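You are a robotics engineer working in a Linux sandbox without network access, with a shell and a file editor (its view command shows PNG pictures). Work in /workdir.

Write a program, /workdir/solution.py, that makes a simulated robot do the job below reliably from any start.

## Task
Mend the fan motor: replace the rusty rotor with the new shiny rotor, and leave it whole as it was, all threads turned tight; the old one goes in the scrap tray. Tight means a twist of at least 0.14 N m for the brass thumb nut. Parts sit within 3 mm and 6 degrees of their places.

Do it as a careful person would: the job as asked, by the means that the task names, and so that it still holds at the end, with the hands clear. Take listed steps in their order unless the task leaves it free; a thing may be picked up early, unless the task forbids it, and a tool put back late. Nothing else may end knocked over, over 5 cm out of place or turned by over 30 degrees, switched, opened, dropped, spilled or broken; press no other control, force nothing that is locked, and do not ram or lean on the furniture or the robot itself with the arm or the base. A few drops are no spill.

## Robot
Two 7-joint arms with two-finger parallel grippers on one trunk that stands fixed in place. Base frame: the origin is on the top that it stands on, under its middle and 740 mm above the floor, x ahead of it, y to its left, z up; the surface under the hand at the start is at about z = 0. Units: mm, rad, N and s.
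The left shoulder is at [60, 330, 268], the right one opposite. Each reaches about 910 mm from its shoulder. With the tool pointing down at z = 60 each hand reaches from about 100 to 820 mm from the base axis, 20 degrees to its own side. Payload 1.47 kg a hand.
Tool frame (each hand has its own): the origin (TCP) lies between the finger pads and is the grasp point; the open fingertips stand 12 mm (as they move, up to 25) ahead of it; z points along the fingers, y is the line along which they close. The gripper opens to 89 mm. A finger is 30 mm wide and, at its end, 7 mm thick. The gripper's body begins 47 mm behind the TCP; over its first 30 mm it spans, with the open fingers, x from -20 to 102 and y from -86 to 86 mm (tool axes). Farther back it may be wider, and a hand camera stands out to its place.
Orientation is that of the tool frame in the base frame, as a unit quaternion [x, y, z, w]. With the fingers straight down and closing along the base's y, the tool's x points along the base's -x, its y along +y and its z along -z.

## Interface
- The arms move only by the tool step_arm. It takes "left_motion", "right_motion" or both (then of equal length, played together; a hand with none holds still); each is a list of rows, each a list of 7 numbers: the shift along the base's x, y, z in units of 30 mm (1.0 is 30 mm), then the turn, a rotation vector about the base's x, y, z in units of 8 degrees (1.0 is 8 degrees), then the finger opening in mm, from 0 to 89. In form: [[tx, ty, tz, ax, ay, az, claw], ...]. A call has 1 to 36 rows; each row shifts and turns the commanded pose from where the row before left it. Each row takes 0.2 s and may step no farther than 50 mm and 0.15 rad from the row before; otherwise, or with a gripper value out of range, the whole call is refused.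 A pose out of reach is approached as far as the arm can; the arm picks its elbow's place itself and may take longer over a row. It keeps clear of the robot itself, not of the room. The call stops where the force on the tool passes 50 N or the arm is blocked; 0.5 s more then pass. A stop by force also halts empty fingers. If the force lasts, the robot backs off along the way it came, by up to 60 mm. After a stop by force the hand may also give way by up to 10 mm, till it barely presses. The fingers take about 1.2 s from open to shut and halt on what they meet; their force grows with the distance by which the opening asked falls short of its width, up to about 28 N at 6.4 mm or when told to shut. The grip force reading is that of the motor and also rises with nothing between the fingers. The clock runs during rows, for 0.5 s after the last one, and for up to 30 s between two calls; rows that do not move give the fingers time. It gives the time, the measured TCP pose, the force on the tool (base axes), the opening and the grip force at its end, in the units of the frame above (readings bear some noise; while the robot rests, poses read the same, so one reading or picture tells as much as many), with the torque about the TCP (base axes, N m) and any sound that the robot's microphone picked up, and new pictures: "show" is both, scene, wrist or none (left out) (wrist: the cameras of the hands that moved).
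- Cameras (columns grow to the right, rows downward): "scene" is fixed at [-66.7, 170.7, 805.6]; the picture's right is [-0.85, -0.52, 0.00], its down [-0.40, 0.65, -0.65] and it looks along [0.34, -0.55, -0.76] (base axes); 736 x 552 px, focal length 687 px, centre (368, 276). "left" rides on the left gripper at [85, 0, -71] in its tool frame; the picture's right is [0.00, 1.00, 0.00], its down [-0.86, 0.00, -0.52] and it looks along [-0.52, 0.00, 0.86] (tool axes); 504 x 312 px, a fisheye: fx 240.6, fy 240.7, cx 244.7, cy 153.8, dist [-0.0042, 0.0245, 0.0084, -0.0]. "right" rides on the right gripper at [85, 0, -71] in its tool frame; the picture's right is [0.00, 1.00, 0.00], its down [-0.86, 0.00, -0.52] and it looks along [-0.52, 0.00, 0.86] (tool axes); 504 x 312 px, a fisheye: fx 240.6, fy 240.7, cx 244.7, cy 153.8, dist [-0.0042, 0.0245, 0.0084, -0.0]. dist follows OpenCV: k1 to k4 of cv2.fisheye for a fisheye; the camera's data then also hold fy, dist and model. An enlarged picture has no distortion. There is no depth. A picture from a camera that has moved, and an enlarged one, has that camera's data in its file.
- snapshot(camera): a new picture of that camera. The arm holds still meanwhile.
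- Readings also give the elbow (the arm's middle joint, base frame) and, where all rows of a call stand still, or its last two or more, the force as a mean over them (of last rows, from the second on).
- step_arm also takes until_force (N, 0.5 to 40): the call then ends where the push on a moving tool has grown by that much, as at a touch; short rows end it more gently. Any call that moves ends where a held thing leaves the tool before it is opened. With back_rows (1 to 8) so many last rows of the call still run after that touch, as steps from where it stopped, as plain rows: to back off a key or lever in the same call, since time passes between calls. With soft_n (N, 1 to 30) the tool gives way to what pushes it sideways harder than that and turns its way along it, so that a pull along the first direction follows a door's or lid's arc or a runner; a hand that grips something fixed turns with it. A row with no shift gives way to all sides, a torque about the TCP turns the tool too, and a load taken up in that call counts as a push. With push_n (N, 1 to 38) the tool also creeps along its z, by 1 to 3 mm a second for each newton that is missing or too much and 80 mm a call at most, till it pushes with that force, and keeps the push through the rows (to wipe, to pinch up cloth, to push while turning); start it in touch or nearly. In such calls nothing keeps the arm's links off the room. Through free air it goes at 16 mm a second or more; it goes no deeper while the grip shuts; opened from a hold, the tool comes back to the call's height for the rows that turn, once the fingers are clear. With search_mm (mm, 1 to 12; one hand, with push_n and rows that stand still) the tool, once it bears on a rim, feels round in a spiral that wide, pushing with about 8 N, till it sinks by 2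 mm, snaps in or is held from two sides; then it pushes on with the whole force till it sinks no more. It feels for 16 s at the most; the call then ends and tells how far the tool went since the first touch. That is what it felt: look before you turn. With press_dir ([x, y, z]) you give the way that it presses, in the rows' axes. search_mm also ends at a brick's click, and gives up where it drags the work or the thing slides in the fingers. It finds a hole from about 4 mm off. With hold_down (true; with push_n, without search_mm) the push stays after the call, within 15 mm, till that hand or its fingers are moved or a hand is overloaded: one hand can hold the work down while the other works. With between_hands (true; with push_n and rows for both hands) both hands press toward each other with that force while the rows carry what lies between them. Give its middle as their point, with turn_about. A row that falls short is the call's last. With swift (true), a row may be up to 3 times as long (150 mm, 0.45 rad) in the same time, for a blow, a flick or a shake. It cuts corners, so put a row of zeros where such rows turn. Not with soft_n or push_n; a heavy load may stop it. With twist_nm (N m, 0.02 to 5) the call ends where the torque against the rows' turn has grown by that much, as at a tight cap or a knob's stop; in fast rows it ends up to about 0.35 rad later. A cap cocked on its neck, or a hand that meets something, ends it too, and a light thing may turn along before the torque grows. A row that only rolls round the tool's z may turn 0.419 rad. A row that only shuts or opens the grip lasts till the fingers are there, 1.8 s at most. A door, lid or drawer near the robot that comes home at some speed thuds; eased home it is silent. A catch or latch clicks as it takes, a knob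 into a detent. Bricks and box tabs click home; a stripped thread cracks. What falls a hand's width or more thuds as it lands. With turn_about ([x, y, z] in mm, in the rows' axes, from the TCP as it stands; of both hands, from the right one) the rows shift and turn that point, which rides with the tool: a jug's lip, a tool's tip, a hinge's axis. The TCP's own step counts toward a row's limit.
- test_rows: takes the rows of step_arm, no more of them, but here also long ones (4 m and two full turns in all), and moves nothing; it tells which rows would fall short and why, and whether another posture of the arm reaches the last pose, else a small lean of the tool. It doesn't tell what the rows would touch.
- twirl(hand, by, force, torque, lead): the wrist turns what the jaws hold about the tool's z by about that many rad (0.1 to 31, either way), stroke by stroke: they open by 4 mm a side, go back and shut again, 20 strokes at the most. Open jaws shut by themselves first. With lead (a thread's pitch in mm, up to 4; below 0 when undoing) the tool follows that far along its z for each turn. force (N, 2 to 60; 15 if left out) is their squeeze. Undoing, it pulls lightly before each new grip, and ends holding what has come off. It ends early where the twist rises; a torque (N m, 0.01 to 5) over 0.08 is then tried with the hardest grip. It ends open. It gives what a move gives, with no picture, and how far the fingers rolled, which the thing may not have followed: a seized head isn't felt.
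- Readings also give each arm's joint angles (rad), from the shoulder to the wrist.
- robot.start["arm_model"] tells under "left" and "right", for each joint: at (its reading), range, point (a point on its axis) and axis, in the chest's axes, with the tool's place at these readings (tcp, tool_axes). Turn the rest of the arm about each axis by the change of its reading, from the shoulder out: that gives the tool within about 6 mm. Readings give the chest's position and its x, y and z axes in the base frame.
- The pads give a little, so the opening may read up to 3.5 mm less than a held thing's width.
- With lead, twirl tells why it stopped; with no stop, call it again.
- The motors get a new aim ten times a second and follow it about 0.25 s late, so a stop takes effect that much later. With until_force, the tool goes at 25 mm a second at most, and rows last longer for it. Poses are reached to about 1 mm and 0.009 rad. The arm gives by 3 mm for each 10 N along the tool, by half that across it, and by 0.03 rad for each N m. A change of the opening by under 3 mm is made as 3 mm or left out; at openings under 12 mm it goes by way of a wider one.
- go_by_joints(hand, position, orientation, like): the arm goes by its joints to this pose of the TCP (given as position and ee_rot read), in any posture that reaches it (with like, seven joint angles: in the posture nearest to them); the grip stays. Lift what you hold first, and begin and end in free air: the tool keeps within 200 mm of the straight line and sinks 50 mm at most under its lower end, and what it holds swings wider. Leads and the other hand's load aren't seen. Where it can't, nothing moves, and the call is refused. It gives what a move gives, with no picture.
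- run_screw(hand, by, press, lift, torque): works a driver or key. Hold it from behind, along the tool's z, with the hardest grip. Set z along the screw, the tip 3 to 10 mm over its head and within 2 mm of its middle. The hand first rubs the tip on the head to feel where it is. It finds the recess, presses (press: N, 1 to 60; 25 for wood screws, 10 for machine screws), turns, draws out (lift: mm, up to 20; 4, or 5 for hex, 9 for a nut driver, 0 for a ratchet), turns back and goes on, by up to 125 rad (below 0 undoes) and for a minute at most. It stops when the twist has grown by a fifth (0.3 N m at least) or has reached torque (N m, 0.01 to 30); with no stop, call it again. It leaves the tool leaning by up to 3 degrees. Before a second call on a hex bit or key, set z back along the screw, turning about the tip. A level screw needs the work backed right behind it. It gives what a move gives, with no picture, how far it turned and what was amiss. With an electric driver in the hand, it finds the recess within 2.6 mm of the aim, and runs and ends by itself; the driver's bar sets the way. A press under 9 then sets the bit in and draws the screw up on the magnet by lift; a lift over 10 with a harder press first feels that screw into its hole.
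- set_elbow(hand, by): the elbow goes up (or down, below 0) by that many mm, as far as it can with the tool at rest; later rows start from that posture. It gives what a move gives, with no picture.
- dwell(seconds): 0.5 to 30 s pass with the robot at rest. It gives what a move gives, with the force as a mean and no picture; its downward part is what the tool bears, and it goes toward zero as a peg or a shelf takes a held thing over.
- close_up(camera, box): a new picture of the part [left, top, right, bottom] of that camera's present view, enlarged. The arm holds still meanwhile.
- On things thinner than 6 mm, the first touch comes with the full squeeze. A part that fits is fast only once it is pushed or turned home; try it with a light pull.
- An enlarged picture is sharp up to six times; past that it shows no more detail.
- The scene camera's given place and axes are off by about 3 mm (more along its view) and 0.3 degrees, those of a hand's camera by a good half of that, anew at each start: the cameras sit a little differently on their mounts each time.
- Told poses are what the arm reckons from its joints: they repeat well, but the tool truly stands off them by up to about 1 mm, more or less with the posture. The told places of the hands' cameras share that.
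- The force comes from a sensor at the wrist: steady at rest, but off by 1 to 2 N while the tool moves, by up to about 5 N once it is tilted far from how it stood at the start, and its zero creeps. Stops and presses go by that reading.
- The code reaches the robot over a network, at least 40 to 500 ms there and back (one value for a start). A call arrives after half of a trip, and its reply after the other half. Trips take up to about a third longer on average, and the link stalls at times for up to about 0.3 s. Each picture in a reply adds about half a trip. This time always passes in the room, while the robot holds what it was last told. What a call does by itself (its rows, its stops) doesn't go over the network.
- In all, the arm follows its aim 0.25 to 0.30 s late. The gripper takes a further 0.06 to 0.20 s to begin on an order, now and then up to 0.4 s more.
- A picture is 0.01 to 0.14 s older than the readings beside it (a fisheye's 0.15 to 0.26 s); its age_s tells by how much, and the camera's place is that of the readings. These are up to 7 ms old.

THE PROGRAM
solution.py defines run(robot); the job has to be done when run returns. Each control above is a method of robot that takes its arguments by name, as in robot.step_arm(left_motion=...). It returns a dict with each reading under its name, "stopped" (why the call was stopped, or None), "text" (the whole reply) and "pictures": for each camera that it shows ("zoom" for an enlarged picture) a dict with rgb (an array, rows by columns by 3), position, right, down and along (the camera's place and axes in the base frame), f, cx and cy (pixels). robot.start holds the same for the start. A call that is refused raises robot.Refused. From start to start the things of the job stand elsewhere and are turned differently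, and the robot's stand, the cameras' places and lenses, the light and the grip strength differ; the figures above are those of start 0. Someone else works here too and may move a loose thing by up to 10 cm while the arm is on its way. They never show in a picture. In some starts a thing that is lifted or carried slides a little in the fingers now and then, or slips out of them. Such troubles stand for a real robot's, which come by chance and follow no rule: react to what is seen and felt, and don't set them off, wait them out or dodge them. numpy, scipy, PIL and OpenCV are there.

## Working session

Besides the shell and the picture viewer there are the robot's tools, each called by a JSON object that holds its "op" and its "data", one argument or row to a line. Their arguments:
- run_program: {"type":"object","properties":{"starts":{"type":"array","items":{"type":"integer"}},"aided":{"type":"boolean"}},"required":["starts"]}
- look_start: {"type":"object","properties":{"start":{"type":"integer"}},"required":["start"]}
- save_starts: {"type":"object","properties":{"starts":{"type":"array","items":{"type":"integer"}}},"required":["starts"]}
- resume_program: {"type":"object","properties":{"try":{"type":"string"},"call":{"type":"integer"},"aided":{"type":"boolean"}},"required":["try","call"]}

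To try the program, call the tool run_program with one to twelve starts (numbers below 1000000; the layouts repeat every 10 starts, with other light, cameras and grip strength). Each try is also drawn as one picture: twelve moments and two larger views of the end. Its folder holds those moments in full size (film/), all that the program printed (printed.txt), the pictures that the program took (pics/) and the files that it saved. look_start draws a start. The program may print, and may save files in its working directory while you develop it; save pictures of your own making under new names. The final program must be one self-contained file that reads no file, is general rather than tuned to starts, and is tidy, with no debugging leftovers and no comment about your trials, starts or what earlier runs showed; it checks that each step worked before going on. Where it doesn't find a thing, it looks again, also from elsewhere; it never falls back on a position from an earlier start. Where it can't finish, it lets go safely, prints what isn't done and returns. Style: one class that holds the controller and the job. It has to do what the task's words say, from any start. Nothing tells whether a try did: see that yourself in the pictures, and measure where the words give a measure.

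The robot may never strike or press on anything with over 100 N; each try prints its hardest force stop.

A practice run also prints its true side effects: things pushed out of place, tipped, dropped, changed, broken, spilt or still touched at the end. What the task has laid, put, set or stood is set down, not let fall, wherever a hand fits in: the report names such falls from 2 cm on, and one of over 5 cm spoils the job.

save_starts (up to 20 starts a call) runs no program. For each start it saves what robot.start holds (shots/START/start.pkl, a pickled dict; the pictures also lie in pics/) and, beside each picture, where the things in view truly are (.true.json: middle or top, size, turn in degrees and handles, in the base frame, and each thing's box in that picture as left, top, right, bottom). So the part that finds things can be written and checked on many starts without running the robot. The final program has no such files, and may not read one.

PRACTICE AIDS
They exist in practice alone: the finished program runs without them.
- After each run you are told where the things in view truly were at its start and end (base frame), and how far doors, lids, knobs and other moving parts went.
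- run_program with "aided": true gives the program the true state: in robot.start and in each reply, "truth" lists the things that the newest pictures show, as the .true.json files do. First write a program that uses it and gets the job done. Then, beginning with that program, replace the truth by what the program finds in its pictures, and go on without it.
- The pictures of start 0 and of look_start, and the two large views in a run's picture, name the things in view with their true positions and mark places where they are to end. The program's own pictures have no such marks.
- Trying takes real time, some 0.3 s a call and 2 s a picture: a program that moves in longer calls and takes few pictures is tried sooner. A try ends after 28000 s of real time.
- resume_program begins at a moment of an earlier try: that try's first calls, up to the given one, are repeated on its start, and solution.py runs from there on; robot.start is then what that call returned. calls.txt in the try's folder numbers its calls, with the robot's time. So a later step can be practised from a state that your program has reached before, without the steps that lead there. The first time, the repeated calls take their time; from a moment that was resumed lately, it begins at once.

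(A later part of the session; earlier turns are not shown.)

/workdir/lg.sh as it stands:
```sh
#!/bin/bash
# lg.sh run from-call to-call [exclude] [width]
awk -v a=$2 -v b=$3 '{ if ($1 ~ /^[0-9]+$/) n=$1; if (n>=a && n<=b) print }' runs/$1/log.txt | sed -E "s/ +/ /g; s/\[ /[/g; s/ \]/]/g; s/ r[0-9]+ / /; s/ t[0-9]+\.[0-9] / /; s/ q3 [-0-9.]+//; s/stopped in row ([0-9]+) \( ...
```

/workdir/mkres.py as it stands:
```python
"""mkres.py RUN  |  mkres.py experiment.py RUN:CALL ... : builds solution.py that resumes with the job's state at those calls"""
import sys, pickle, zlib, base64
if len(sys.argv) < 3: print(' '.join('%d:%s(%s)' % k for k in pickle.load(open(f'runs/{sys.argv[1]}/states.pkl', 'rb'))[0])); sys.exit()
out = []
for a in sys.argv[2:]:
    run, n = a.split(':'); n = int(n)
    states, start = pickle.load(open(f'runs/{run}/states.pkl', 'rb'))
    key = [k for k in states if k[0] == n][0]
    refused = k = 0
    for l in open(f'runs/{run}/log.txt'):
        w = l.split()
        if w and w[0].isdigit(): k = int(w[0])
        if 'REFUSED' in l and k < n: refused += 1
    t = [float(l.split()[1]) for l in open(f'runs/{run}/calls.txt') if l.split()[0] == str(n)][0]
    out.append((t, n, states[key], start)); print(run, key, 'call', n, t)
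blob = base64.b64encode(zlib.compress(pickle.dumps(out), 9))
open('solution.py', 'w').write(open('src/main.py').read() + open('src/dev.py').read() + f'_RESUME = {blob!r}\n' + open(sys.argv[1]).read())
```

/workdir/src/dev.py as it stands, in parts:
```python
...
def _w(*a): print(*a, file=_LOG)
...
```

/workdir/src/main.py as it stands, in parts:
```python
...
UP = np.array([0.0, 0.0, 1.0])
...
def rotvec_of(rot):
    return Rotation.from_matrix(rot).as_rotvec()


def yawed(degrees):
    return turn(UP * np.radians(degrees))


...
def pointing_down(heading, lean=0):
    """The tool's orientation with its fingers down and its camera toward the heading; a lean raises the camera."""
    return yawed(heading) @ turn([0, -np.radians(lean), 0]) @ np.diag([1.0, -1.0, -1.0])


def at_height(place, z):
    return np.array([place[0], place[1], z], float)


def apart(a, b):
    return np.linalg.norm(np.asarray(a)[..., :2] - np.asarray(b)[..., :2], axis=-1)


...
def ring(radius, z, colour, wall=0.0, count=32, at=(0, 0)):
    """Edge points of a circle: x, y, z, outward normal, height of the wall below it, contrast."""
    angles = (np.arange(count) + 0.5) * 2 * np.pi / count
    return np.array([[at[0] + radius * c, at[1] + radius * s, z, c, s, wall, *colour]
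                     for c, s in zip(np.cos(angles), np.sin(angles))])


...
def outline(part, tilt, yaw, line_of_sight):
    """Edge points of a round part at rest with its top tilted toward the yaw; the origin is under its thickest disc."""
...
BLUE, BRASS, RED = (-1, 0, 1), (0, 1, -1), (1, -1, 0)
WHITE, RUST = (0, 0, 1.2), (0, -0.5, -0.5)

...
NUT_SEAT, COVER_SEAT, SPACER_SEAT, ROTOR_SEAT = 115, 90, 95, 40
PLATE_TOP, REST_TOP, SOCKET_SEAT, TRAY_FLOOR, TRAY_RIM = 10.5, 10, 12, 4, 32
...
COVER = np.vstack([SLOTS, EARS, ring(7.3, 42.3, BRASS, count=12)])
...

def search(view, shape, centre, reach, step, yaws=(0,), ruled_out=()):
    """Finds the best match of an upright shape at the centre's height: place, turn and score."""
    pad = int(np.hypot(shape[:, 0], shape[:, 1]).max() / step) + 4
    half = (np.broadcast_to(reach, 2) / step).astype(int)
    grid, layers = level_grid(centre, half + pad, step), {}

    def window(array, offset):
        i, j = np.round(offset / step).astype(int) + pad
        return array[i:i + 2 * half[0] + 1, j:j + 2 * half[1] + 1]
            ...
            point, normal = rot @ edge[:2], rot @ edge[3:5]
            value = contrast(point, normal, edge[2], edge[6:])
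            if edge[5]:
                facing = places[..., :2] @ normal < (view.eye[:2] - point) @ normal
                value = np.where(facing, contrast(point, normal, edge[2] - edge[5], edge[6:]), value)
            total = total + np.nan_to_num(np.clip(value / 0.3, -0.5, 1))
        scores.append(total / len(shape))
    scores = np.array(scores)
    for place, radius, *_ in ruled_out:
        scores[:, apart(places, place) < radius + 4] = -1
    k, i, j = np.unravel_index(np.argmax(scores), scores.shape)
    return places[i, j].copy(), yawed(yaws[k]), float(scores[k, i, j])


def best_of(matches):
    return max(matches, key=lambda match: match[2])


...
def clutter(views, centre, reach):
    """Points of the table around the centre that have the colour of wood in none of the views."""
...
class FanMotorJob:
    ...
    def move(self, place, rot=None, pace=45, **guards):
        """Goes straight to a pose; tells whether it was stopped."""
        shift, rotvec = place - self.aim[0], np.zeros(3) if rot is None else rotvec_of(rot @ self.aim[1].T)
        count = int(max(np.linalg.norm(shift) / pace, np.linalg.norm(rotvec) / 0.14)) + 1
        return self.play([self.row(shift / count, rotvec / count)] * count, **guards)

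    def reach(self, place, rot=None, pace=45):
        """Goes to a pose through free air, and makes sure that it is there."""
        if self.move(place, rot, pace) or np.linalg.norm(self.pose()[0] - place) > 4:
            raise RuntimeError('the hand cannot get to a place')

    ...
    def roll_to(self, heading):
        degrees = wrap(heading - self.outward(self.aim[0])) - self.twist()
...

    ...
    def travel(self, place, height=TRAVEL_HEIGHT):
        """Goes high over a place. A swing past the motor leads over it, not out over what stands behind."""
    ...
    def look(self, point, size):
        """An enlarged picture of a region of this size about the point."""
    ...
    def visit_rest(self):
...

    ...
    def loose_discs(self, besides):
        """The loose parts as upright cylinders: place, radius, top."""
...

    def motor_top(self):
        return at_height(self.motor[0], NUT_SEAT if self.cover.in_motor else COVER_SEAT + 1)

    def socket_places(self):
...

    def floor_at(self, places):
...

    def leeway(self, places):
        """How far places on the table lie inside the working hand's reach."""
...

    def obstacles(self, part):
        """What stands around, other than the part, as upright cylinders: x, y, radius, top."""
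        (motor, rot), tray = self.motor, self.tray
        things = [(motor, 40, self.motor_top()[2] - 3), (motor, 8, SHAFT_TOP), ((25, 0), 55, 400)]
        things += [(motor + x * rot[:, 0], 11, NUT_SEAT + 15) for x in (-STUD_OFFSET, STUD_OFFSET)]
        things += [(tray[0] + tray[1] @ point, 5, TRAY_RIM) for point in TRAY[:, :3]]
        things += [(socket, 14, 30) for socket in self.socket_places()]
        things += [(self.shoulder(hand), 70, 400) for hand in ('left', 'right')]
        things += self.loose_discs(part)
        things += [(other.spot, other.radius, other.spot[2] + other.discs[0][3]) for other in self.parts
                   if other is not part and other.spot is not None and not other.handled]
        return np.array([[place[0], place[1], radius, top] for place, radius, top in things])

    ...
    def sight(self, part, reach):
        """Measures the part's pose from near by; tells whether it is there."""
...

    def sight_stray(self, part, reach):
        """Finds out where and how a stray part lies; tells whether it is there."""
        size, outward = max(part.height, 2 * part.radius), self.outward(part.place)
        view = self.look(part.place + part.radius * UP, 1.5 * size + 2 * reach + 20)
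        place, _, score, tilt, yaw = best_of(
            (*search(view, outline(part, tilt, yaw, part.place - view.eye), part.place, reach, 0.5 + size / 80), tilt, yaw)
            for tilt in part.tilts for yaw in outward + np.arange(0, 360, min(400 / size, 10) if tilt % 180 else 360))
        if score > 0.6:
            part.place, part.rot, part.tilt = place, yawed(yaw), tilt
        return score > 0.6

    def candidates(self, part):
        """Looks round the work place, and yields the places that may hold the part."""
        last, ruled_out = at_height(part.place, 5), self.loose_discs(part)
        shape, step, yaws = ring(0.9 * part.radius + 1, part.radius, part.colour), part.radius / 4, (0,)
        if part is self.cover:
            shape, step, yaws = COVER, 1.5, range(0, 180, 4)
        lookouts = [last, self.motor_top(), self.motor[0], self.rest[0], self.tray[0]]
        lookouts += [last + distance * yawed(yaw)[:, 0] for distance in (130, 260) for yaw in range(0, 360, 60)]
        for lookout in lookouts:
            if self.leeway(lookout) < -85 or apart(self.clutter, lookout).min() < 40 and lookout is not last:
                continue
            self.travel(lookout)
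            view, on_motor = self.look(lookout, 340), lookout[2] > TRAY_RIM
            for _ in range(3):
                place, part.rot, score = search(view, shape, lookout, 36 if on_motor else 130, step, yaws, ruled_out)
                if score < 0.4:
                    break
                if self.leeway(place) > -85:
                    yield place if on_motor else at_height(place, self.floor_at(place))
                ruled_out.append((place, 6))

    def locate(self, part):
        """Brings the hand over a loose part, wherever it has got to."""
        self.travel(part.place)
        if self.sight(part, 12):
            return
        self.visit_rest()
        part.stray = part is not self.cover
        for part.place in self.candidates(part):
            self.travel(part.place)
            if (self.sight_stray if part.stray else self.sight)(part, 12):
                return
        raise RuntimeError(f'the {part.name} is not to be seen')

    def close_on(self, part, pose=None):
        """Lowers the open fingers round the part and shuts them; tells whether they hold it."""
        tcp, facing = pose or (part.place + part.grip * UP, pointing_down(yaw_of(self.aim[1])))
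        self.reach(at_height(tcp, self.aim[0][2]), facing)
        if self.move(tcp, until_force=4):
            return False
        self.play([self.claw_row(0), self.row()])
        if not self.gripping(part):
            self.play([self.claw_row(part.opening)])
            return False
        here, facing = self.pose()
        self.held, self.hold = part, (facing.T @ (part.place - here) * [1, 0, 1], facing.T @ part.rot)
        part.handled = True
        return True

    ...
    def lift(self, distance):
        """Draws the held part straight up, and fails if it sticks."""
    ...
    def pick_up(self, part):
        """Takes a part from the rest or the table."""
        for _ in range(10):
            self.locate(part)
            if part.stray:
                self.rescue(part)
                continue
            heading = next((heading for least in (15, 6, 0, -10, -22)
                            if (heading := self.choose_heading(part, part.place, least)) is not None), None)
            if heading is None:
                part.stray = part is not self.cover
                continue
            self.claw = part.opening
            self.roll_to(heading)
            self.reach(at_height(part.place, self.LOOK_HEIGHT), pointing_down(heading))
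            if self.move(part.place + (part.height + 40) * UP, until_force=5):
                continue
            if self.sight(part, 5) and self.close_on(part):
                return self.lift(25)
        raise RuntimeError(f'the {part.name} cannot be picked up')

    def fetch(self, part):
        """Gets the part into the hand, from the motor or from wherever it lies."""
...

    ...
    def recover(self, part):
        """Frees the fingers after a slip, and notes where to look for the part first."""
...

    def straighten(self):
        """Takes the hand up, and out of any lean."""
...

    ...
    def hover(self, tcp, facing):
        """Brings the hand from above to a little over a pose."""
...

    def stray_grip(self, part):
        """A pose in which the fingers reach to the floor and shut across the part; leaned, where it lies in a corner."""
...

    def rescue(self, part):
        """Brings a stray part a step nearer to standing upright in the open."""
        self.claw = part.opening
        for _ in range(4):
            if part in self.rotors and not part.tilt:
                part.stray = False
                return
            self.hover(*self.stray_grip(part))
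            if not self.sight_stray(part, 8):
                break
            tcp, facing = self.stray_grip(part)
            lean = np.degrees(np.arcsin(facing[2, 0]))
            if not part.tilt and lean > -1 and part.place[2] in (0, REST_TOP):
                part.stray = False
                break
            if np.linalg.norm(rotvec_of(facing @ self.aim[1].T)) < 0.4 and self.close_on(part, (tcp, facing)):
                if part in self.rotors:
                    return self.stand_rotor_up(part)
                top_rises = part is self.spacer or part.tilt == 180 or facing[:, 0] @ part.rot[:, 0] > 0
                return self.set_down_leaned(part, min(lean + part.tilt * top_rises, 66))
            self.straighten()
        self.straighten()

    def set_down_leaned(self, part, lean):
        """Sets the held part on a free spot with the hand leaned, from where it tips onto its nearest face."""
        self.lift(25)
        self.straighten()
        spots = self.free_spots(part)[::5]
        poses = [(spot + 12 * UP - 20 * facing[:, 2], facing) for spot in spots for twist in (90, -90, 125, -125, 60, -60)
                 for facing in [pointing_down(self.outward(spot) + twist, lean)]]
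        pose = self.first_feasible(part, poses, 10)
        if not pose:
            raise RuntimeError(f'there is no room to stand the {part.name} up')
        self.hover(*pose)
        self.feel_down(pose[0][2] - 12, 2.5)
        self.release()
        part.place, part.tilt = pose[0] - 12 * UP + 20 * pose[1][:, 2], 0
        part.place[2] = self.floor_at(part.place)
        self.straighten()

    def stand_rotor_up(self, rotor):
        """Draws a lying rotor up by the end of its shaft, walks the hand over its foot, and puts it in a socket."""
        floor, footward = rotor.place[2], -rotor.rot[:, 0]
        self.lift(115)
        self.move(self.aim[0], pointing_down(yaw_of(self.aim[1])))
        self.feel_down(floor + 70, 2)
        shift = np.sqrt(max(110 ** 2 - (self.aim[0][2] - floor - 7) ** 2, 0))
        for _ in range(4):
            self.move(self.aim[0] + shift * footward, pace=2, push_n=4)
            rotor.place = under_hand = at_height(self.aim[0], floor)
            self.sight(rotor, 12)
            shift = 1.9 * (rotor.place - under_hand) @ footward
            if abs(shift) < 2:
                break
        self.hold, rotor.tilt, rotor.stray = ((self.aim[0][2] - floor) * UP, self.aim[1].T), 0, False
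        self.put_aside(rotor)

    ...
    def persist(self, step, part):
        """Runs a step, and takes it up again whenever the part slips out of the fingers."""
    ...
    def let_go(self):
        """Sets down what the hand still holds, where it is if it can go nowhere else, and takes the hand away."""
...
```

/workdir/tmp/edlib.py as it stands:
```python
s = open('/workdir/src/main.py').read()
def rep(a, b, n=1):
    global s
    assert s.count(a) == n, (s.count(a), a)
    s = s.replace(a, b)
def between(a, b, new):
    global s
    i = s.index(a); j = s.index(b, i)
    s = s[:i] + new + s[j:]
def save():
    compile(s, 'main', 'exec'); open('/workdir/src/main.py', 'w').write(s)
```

```bash
cd /workdir && cat > tmp/e14.py <<'E'
from edlib import *
rep("WHITE, RUST = (0, 0, 1.2), (0, -0.5, -0.5)", "WHITE, RUST, STEEL = (-0.8, 0, 2.8), (0, 2, -2.6), (-3, 0, 3)")
rep("def search(view, shape, centre, reach, step, yaws=(0,), ruled_out=()):", "def search(view, shape, centre, reach, step, yaws=(0,), ruled_out=None):")
rep('''    for place, radius, *_ in ruled_out:
        scores[:, apart(places, place) < radius + 4] = -1
''', '''    if ruled_out:
        scores[:, ruled_out(places)] = -1
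''')
between("    def sight_stray(self", "    def close_on(", '''    def sight_stray(self, part, reach):
        """Seeks the part in each of its tilts; tells whether it is there."""
        size, outward = max(part.height, 2 * part.radius), self.outward(part.place)
        view = self.look(part.place + part.radius * UP, 1.5 * size + 2 * reach + 20)
        ways = [(tilt, outward + twist) for tilt in part.tilts
                for twist in np.arange(0, 360, min(400 / size, 10) if tilt % 180 else 360)]
        place, _, score, tilt, yaw = best_of(
            (*search(view, outline(part, *way, part.place - view.eye), part.place, reach, 0.35 + size / 80), *way)
            for way in ways)
        if score < 0.68:
            return False
        part.place, part.rot, part.tilt, part.stray = place, yawed(yaw), tilt, True
        return True

    def candidates(self, part):
        """Yields the places that may hold a loose part: where it was last, then what a look round shows."""
        def ruled_out(places):
            return np.any([self.leeway(places) < -85, KDTree(self.clutter[:, :2]).query(places[..., :2])[0] < 8,
                           *(apart(places, place) < radius + 4 for place, radius, _ in known)], 0)

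        yield part.place
        self.visit_rest()
        yield part.place
        last, known = at_height(part.place, 5), self.rest_discs() + self.loose_discs(part)
        if part is self.cover:
            shape, step, yaws = COVER, 1.5, range(0, 180, 4)
        elif part in self.rotors:
            shape, step, yaws = outline(part, 90, 0, UP), 2.5, range(0, 360, 4)
        else:
            shape, step, yaws = ring(0.9 * part.radius + 1, part.radius, part.colour), part.radius / 4, (0,)
        around = [last + distance * yawed(yaw)[:, 0] for distance in (130, 260) for yaw in range(0, 360, 60)]
        around = [place for place in around if self.leeway(place) > -75 and apart(self.clutter, place).min() > 40]
        for lookout in (last, self.motor_top(), self.motor[0], self.rest[0], self.tray[0], *around):
            self.travel(lookout)
            view, on_motor = self.look(lookout, 360), lookout[2] > TRAY_RIM
            for _ in range(3):
                place, part.rot, score = search(view, shape, lookout, 36 if on_motor else 130, step, yaws, ruled_out)
                if score < (0.4 if part is self.cover else 0.55):
                    break
                yield place if on_motor else at_height(place, self.floor_at(place))
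                known.append((place, 6, 0))

    def locate(self, part):
        """Brings the hand over a loose part, wherever it has got to."""
        for place in self.candidates(part):
            part.place, part.tilt = place, 0
            self.travel(place)
            if self.sight(part, 12) or part.tilts and self.sight_stray(part, 22):
                return
        raise RuntimeError(f'the {part.name} is not to be seen')

''')
rep('''    def motor_top(self):''', '''    def rest_discs(self):
        return [(socket, 14, 30) for socket in self.socket_places()]

    def motor_top(self):''')
rep('''        things += [(socket, 14, 30) for socket in self.socket_places()]
''', '')
rep("        things += self.loose_discs(part)\n", "        things += self.rest_discs() + self.loose_discs(part)\n")
rep('''                part.stray = part is not self.cover
                continue
''', '''                part.stray = part.bore > 0
                continue
''')
rep('''                self.rescue(part)
''', '''                (self.stand_rotor_up if part in self.rotors else self.rescue)(part)
''')
between("    def rescue(self", "    def set_down_leaned(", '''    def rescue(self, part):
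        """Brings a stray nut or spacer a step nearer to standing upright in the open."""
        self.claw, pose = part.opening, self.stray_grip(part)
        for _ in range(3):
            self.hover(*pose)
            if not self.sight_stray(part, 8):
                break
            _, facing = pose = self.stray_grip(part)
            lean = np.degrees(np.arcsin(facing[2, 0]))
            if not part.tilt and lean > -1 and part.place[2] in (0, REST_TOP):
                part.stray = False
                break
            if np.linalg.norm(rotvec_of(facing @ self.aim[1].T)) < 0.4 and self.close_on(part, pose):
                top_rises = part is self.spacer or part.tilt == 180 or facing[:, 0] @ part.rot[:, 0] > 0
                self.set_down_leaned(part, min(lean + part.tilt * top_rises, 66))
                break
            self.straighten()
        self.straighten()

''')
rep('''        part.place[2] = self.floor_at(part.place)
        self.straighten()
''', '''        part.place[2] = self.floor_at(part.place)
''')
rep('''        floor, footward = rotor.place[2], -rotor.rot[:, 0]
        self.lift(115)
''', '''        floor, footward = rotor.place[2], -rotor.rot[:, 0]
        self.claw, pose, rotor.stray = rotor.opening, self.stray_grip(rotor), False
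        self.hover(*pose)
        if not self.close_on(rotor, pose):
            return self.straighten()
        self.lift(115)
''')
rep("        self.hold, rotor.tilt, rotor.stray = ((self.aim[0][2] - floor) * UP, self.aim[1].T), 0, False\n", "        self.hold, rotor.tilt = ((self.aim[0][2] - floor) * UP, self.aim[1].T), 0\n")
save()
E
cd tmp && python e14.py && cd .. && cat > tmp/x1.py <<'E'
def _drop(self, part, place, height, heading=None, lean=0):
    place = at_height(place, 0)
    self.travel(place)
    heading = self.outward(place) + (heading or 0)
    self.roll_to(heading)
    self.reach(self.aim[0], pointing_down(heading, lean))
    self.move(at_height(place, height), pace=25)
    self.held = None
    _w('#### DROP', part.name)
    self.recover(part)
def _try(self, step, part):
    try: self.persist(step, part); print('ok', part.name, self.robot.n)
    except RuntimeError as e: print(e, self.robot.n); self.let_go()
E
cp tmp/x1.py tmp/xlib.py; cat >> tmp/x1.py <<'E'
def _run(self):
    if self.robot.n == 203:
        self.recover(self.spacer)
        self.persist(self.pick_up, self.spacer)
        _drop(self, self.spacer, (180, 590), 40, 90, 60)
        _try(self, self.put_on, self.spacer)
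        nut = self.nuts[0]
        self.persist(self.pick_up, nut)
        _drop(self, nut, (200, 640), 90, -125, 66)
        _try(self, self.take_off, nut)
    else:
        r = self.old_rotor
        r.seat = self.new_rotor.seat = at_height(self.cover.seat[0], ROTOR_SEAT), np.eye(3)
        self.fetch(r)
        _drop(self, r, (320, -420), 150, 90, 15)
        _try(self, self.scrap, r)
        r = self.new_rotor
        self.pick_up(r)
        _drop(self, r, (320, -140), 160, 90, 15)
        _try(self, self.put_on, r)
FanMotorJob.run = _run
E
python mkres.py tmp/x1.py 018_start64:203 018_start70:140
```

```text
018_start64 (203, 'recover', 'spacer') call 203 364.5
018_start70 (140, 'scrap', 'rusty rotor') call 140 264.8
```

{"op": "resume_program", "data": {
  "try": "018_start64",
  "call": 203,
  "aided": true
}}

```text
start 64: the program ran to its end; ended at 678 s after 185 calls; force stops 0; side effects: none; picture: runs/021_start64/film.png
truly, at the start (base frame, mm): fan motor body middle [219.0, 93.0, 63.0], turned -84.0 degrees; shiny rotor middle [286.0, 328.0, 75.0], turned -94.0 degrees; motor end cover middle [219.0, 93.0, 111.0], turned -84.0 degrees; brass thumb nut middle [214.0, 141.0, 122.0], turned -84.0 degrees; brass thumb nut middle [225.0, 45.0, 122.0], turned -84.0 degrees; rusty rotor middle [219.0, 93.0, 103.0], turned -84.0 degrees; scrap tray top [186.0, -169.0, 4.0], turned -93.0 degrees; fan motor leaflet middle [451.0, 85.0, 133.0], turned -94.0 degrees; motor parts rest middle [235.0, 387.0, 15.0], turned -94.0 degrees; blue work t-shirt middle [518.0, 467.0, 43.0], its own corners (two of the hem, then the upper outer ends) [[629.0, 387.0, 2.0], [525.0, 468.0, 1.0], [562.0, 594.0, 1.0], [516.0, 355.0, 1.0]], the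 middle of its top edge [405.0, 511.0, 4.0], 14% lying open; scrap tray middle [186.0, -169.0, 16.0], turned -93.0 degrees
truly, at the end (base frame, mm): fan motor body middle [220.0, 93.0, 63.0], turned -84.0 degrees; shiny rotor middle [220.0, 93.0, 103.0], turned 73.0 degrees; nylon spacer middle [220.0, 93.0, 103.0], turned 125.0 degrees; motor end cover middle [280.0, 580.0, 21.0], turned 25.0 degrees; brass thumb nut middle [200.0, 660.0, 8.0], turned -40.0 degrees; brass thumb nut middle [340.0, 670.0, 8.0], turned -41.0 degrees; rusty rotor middle [184.0, -156.0, 26.0], turned 176.0 degrees; scrap tray top [186.0, -169.0, 4.0], turned -93.0 degrees; motor parts rest middle [235.0, 387.0, 15.0], turned -94.0 degrees; blue work t-shirt middle [518.0, 467.0, 43.0], its own corners (two of the hem, then the upper outer ends) [[629.0, 387.0, 2.0], [525.0, 468.0, 1.0], [562.0, 594.0, 1.0], [516.0, 355.0, 1.0]], the middle of its top edge [405.0, 511.0, 4.0], 14% lying open
ok spacer 301
ok first nut 388
calls 388 t 677.6 real 592
```

{"op": "resume_program", "data": {
  "try": "018_start70",
  "call": 140,
  "aided": true
}}

```text
start 70: the program ran to its end; ended at 837 s after 361 calls; force stops 0; side effects: none; picture: runs/022_start70/film.png
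truly, at the start (base frame, mm): fan motor body middle [207.0, -288.0, 63.0], turned -92.0 degrees; shiny rotor middle [272.0, -86.0, 75.0], turned -88.0 degrees; motor end cover middle [207.0, -288.0, 111.0], turned -92.0 degrees; brass thumb nut middle [209.0, -241.0, 122.0], turned -92.0 degrees; brass thumb nut middle [206.0, -336.0, 122.0], turned -92.0 degrees; rusty rotor middle [207.0, -288.0, 103.0], turned -92.0 degrees; scrap tray top [231.0, -563.0, 4.0], turned -109.0 degrees; scrap tray middle [231.0, -563.0, 16.0], turned -109.0 degrees; motor parts rest middle [215.0, -34.0, 15.0], turned -88.0 degrees; blue work t-shirt middle [464.0, 145.0, 43.0], its own corners (two of the hem, then the upper outer ends) [[587.0, 86.0, 2.0], [471.0, 148.0, 1.0], [486.0, 278.0, 1.0], [481.0, 35.0, 1.0]], the middle of its top edge [345.0, 170.0, 4.0], 14% lying open; fan motor leaflet middle [473.0, -287.0, 133.0], turned -84.0 degrees
truly, at the end (base frame, mm): fan motor body middle [207.0, -289.0, 63.0], turned -92.0 degrees; shiny rotor middle [250.0, -133.0, 27.0], turned 148.0 degrees; nylon spacer middle [133.0, -108.0, 18.0], turned -38.0 degrees; motor end cover middle [175.0, -28.0, 31.0], turned -40.0 degrees; brass thumb nut middle [350.0, -610.0, 8.0], turned 179.0 degrees; brass thumb nut middle [250.0, 100.0, 8.0], turned -87.0 degrees; rusty rotor middle [295.0, -481.0, 32.0], turned -26.0 degrees; scrap tray top [231.0, -563.0, 4.0], turned -109.0 degrees; motor parts rest middle [210.0, -31.0, 15.0], turned -88.0 degrees; fan motor leaflet middle [480.0, -287.0, 133.0], turned -85.0 degrees; blue work t-shirt middle [464.0, 145.0, 43.0], its own corners (two of the hem, then the upper outer ends) [[587.0, 86.0, 2.0], [471.0, 148.0, 1.0],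 [486.0, 278.0, 1.0], [481.0, 35.0, 1.0]], the middle of its top edge [345.0, 170.0, 4.0], 14% lying open
the rusty rotor cannot be picked up 302
the shiny rotor cannot be picked up 500
calls 501 t 836.7 real 987
```

```bash
cd /workdir
./lg.sh 021_start64 203 400 '^$' 130 | grep -E "DROP|-> best|set_down_leaned|TOUCH|slip|REFUS|out of reach, " | head -40; echo; ./lg.sh 022_start70 150 195 'close_up|fit arr|== (sight|stray_grip|hover|choose|visit|release|locate)|-> (sight|choose)|go_b|every row is in reach|T (parts|fan|scrap)' 170 | head -50
```

```text
#### DROP spacer
 -> best ([157.4 593.3 0.] yaw0.0 0.41 90 155.24) {0: 0.27, 90: 0.41}
 -> best ([157.4 601. 0.] yaw0.0 0.37 90 165.24) {0: 0.21, 90: 0.37}
 -> best ([155.4 593.8 0.] yaw0.0 0.95 90 160.19) {0: 0.48, 90: 0.95}
 -> best ([155.95 593.8 0.] yaw0.0 0.89 90 160.12) {0: 0.69, 90: 0.89}
== set_down_leaned spacer 66
 264 step15 [252.3 686.3 24.1] yaw-66.1/tilt65.7 F [0. 3.2 3.8] T [0.18 0.18 -0.18] op 15.5 28.0 uf2.5 TOUCH13
 -> best ([254.14 682.53 0.] yaw0.0 0.76 0 60.98) {0: 0.76, 90: 0.49}
 299 step23 [220.3 92.7 126.2] yaw-56.2/tilt0.3 F [-0.1 0.3 0.7] T [-0.01 0.02 0.01] op 15.2 27.9 uf4 TOUCH23
#### DROP first nut
 -> best ([201.17 642.93 0.] yaw0.0 1.00 180 65.53) {0: 0.79, 48: 0.79, 180: 1.0, 90: 0.77}
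 -> best ([200.56 641.69 0.] yaw0.0 0.96 180 65.72) {0: 0.82, 48: 0.78, 180: 0.96, 90: 0.75}
== set_down_leaned first nut 66
 353 step15 [222. 666.8 29.6] yaw-63.1/tilt66.1 F [0.4 2.9 3.8] T [0.14 0.19 -0.24] op 21.1 27.3 uf2.5 TOUCH11
 -> best ([220.1 669.18 0.] yaw0.0 0.93 0 62.02) {0: 0.93, 48: 0.82, 180: 0.89, 90: 0.74}
 -> best ([219.48 668.56 0.] yaw0.0 0.99 0 64.73) {0: 0.99, 48: 0.71, 180: 0.59, 90: 0.62}
 386 step16 [199.9 660.4 30.3] yaw67.2/tilt0.2 F [0.7 0.5 0.6] T [-0.05 0.07 -0.01] op 21.1 27.7 uf2.5 TOUCH13

 T rusty rotor (320,-420,227,-127,0)
 151 step4 [320. -420.4 279.7] yaw71.0/tilt0.2 F [-0.5 -0.2 -2.8] T [0.04 -0.07 0.] op 7.7 27.8 
 T rusty rotor (320,-420,227,-37,0)
 152 step2 [320. -419.6 280.5] yaw71.1/tilt15.0 F [-1.3 0.2 -2.6] T [-0.13 -0.15 -0.04] op 7.7 28.2 
 T rusty rotor (324,-406,230,-36,15)
 153 step6 [319.6 -419.5 150.1] yaw71.0/tilt14.9 F [-1.2 0.1 -3.] T [-0.08 -0.15 -0.02] op 7.7 27.5 
 T rusty rotor (324,-406,100,-36,15)
#### DROP rusty rotor
== recover rusty rotor
 154 step2 [319.5 -419.5 150.2] yaw71.1/tilt14.9 F [-1.2 0.1 0.5] T [-0.04 -0.15 -0.02] op 25.9 0.1 
 T rusty rotor (299,-471,30,-24,73)
 155 step4 [319.4 -418.8 280.5] yaw71.1/tilt14.8 F [-1.2 -0.1 0.2] T [-0.02 -0.16 -0.01] op 25.9 0.2 
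 156 step2 [319.6 -419.3 280.3] yaw71.0/tilt0.1 F [-0.5 -0.1 -0.1] T [0.01 -0.08 0.] op 25.9 0.1 
== scrap rusty rotor
== fetch rusty rotor
== pick_up rusty rotor
 -> search arr40 [319.6 -419.5 0.] 12 => ([313.2 -430.7 0.] yaw88.1 0.24)
 -> best ([313.86 -438.62 0.] yaw0.0 0.55 90 243.38) {90: 0.55}
 -> search arr40 [319.6 -419.5 0.] 12 => ([312.4 -431.5 0.] yaw88.1 0.25)
 -> best ([311.95 -438.62 0.] yaw0.0 0.54 90 246.58) {90: 0.54}
 -> search arr48 [319.6 -419.5 5.] 130 => ([307.1 -452. 5.] yaw-116.0 0.91)
 -> search arr40 [307.1 -452. 0.] 12 => ([312.7 -455.2 0.] yaw-116.0 0.56)
 -> best ([305.19 -452. 0.] yaw0.0 0.89 90 245.72) {90: 0.89}
== stand_rotor_up rusty rotor
 -> stray_grip => ([274.76 -519.46 27.4] yaw-114.3)
 179 step4 [275. -519.7 279.8] yaw-114.7/tilt0.2 F [-0.1 -0.1 -0.1] T [0.03 -0.01 -0.01] op 25.9 0.1 
 180 step1 [275.1 -519.7 279.9] yaw-114.5/tilt0.3 F [-0.2 -0.1 -0.1] T [0.01 -0.02 0.] op 25.9 0.0 
 181 step5 [275. -518.8 71.5] yaw-114.5/tilt0.3 F [-0.1 -0.1 -0.2] T [0.02 -0.02 0.01] op 25.9 0.1 uf8 
== close_on rusty rotor ([274.76 -519.46 27.4] yaw-114.3)
 182 step1 [275.1 -518.8 71.7] yaw-114.5/tilt0.3 F [-0.3 0.1 -0.3] T [0. -0.04 0.01] op 25.9 0.0 
 183 step2 [275.6 -518.9 29.4] yaw-114.5/tilt0.2 F [0.1 0. 0.7] T [-0.02 -0.09 0.] op 26.4 0.1 uf4 TOUCH2
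 T rusty rotor (299,-472,30,-24,73)
 -> close_on => False
 184 step8 [274.6 -518.2 279.7] yaw-114.7/tilt0.4 F [-0.2 0.2 -0.2] T [-0.03 -0.03 0.] op 25.9 0.0 
 T rusty rotor (299,-472,30,-24,72)
 185 step1 [274.9 -518.5 279.8] yaw-114.5/tilt0.2 F [-0.2 0.1 -0.2] T [-0.01 -0.03 0.] op 25.9 0.1 
 -> search arr40 [305.19 -452. 0.] 12 => ([312.39 -455.2 0.] yaw-114.3 0.72)
 -> best ([305.19 -453.91 0.] yaw0.0 0.86 90 245.55) {90: 0.86}
== stand_rotor_up rusty rotor
 -> stray_grip => ([274.55 -521.27 27.4] yaw-114.5)
 192 step4 [274.5 -521.6 279.4] yaw-114.7/tilt0.1 F [-0.4 0.1 -0.1] T [-0.01 -0.04 0.] op 25.9 0.0 
 193 step1 [274.6 -521.5 279.5] yaw-114.3/tilt0.1 F [-0.4 0.2 -0.2] T [-0.02 -0.05 0.] op 25.9 0.1 
 194 step5 [274.6 -520.6 72.7] yaw-114.3/tilt0.1 F [-0.1 0.3 -0.2] T [-0.04 -0.02 0.01] op 25.9 0.0 uf8 
== close_on rusty rotor ([274.55 -521.27 27.4] yaw-114.5)
 195 step1 [274.5 -520.5 72.6] yaw-114.3/tilt0.1 F [0. 0.3 -0.2] T [-0.03 0. 0.01] op 25.9 0.0 
```

```bash
cd /workdir && wc -l src/main.py && cat mk.sh && ls
```

```text
1245 src/main.py
#!/bin/bash
cd /workdir
if [ "$1" = final ]; then cp src/main.py solution.py; else cat src/main.py src/dev.py > solution.py; fi
python -m py_compile solution.py && wc -l solution.py
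__pycache__
data
ev.sh
ins.py
lg.sh
lib0.py
mk.sh
mkres.py
mont.py
ortho.py
pics
runs
shots
solution.py
src
start0
tmp
util.py
zp.py
```

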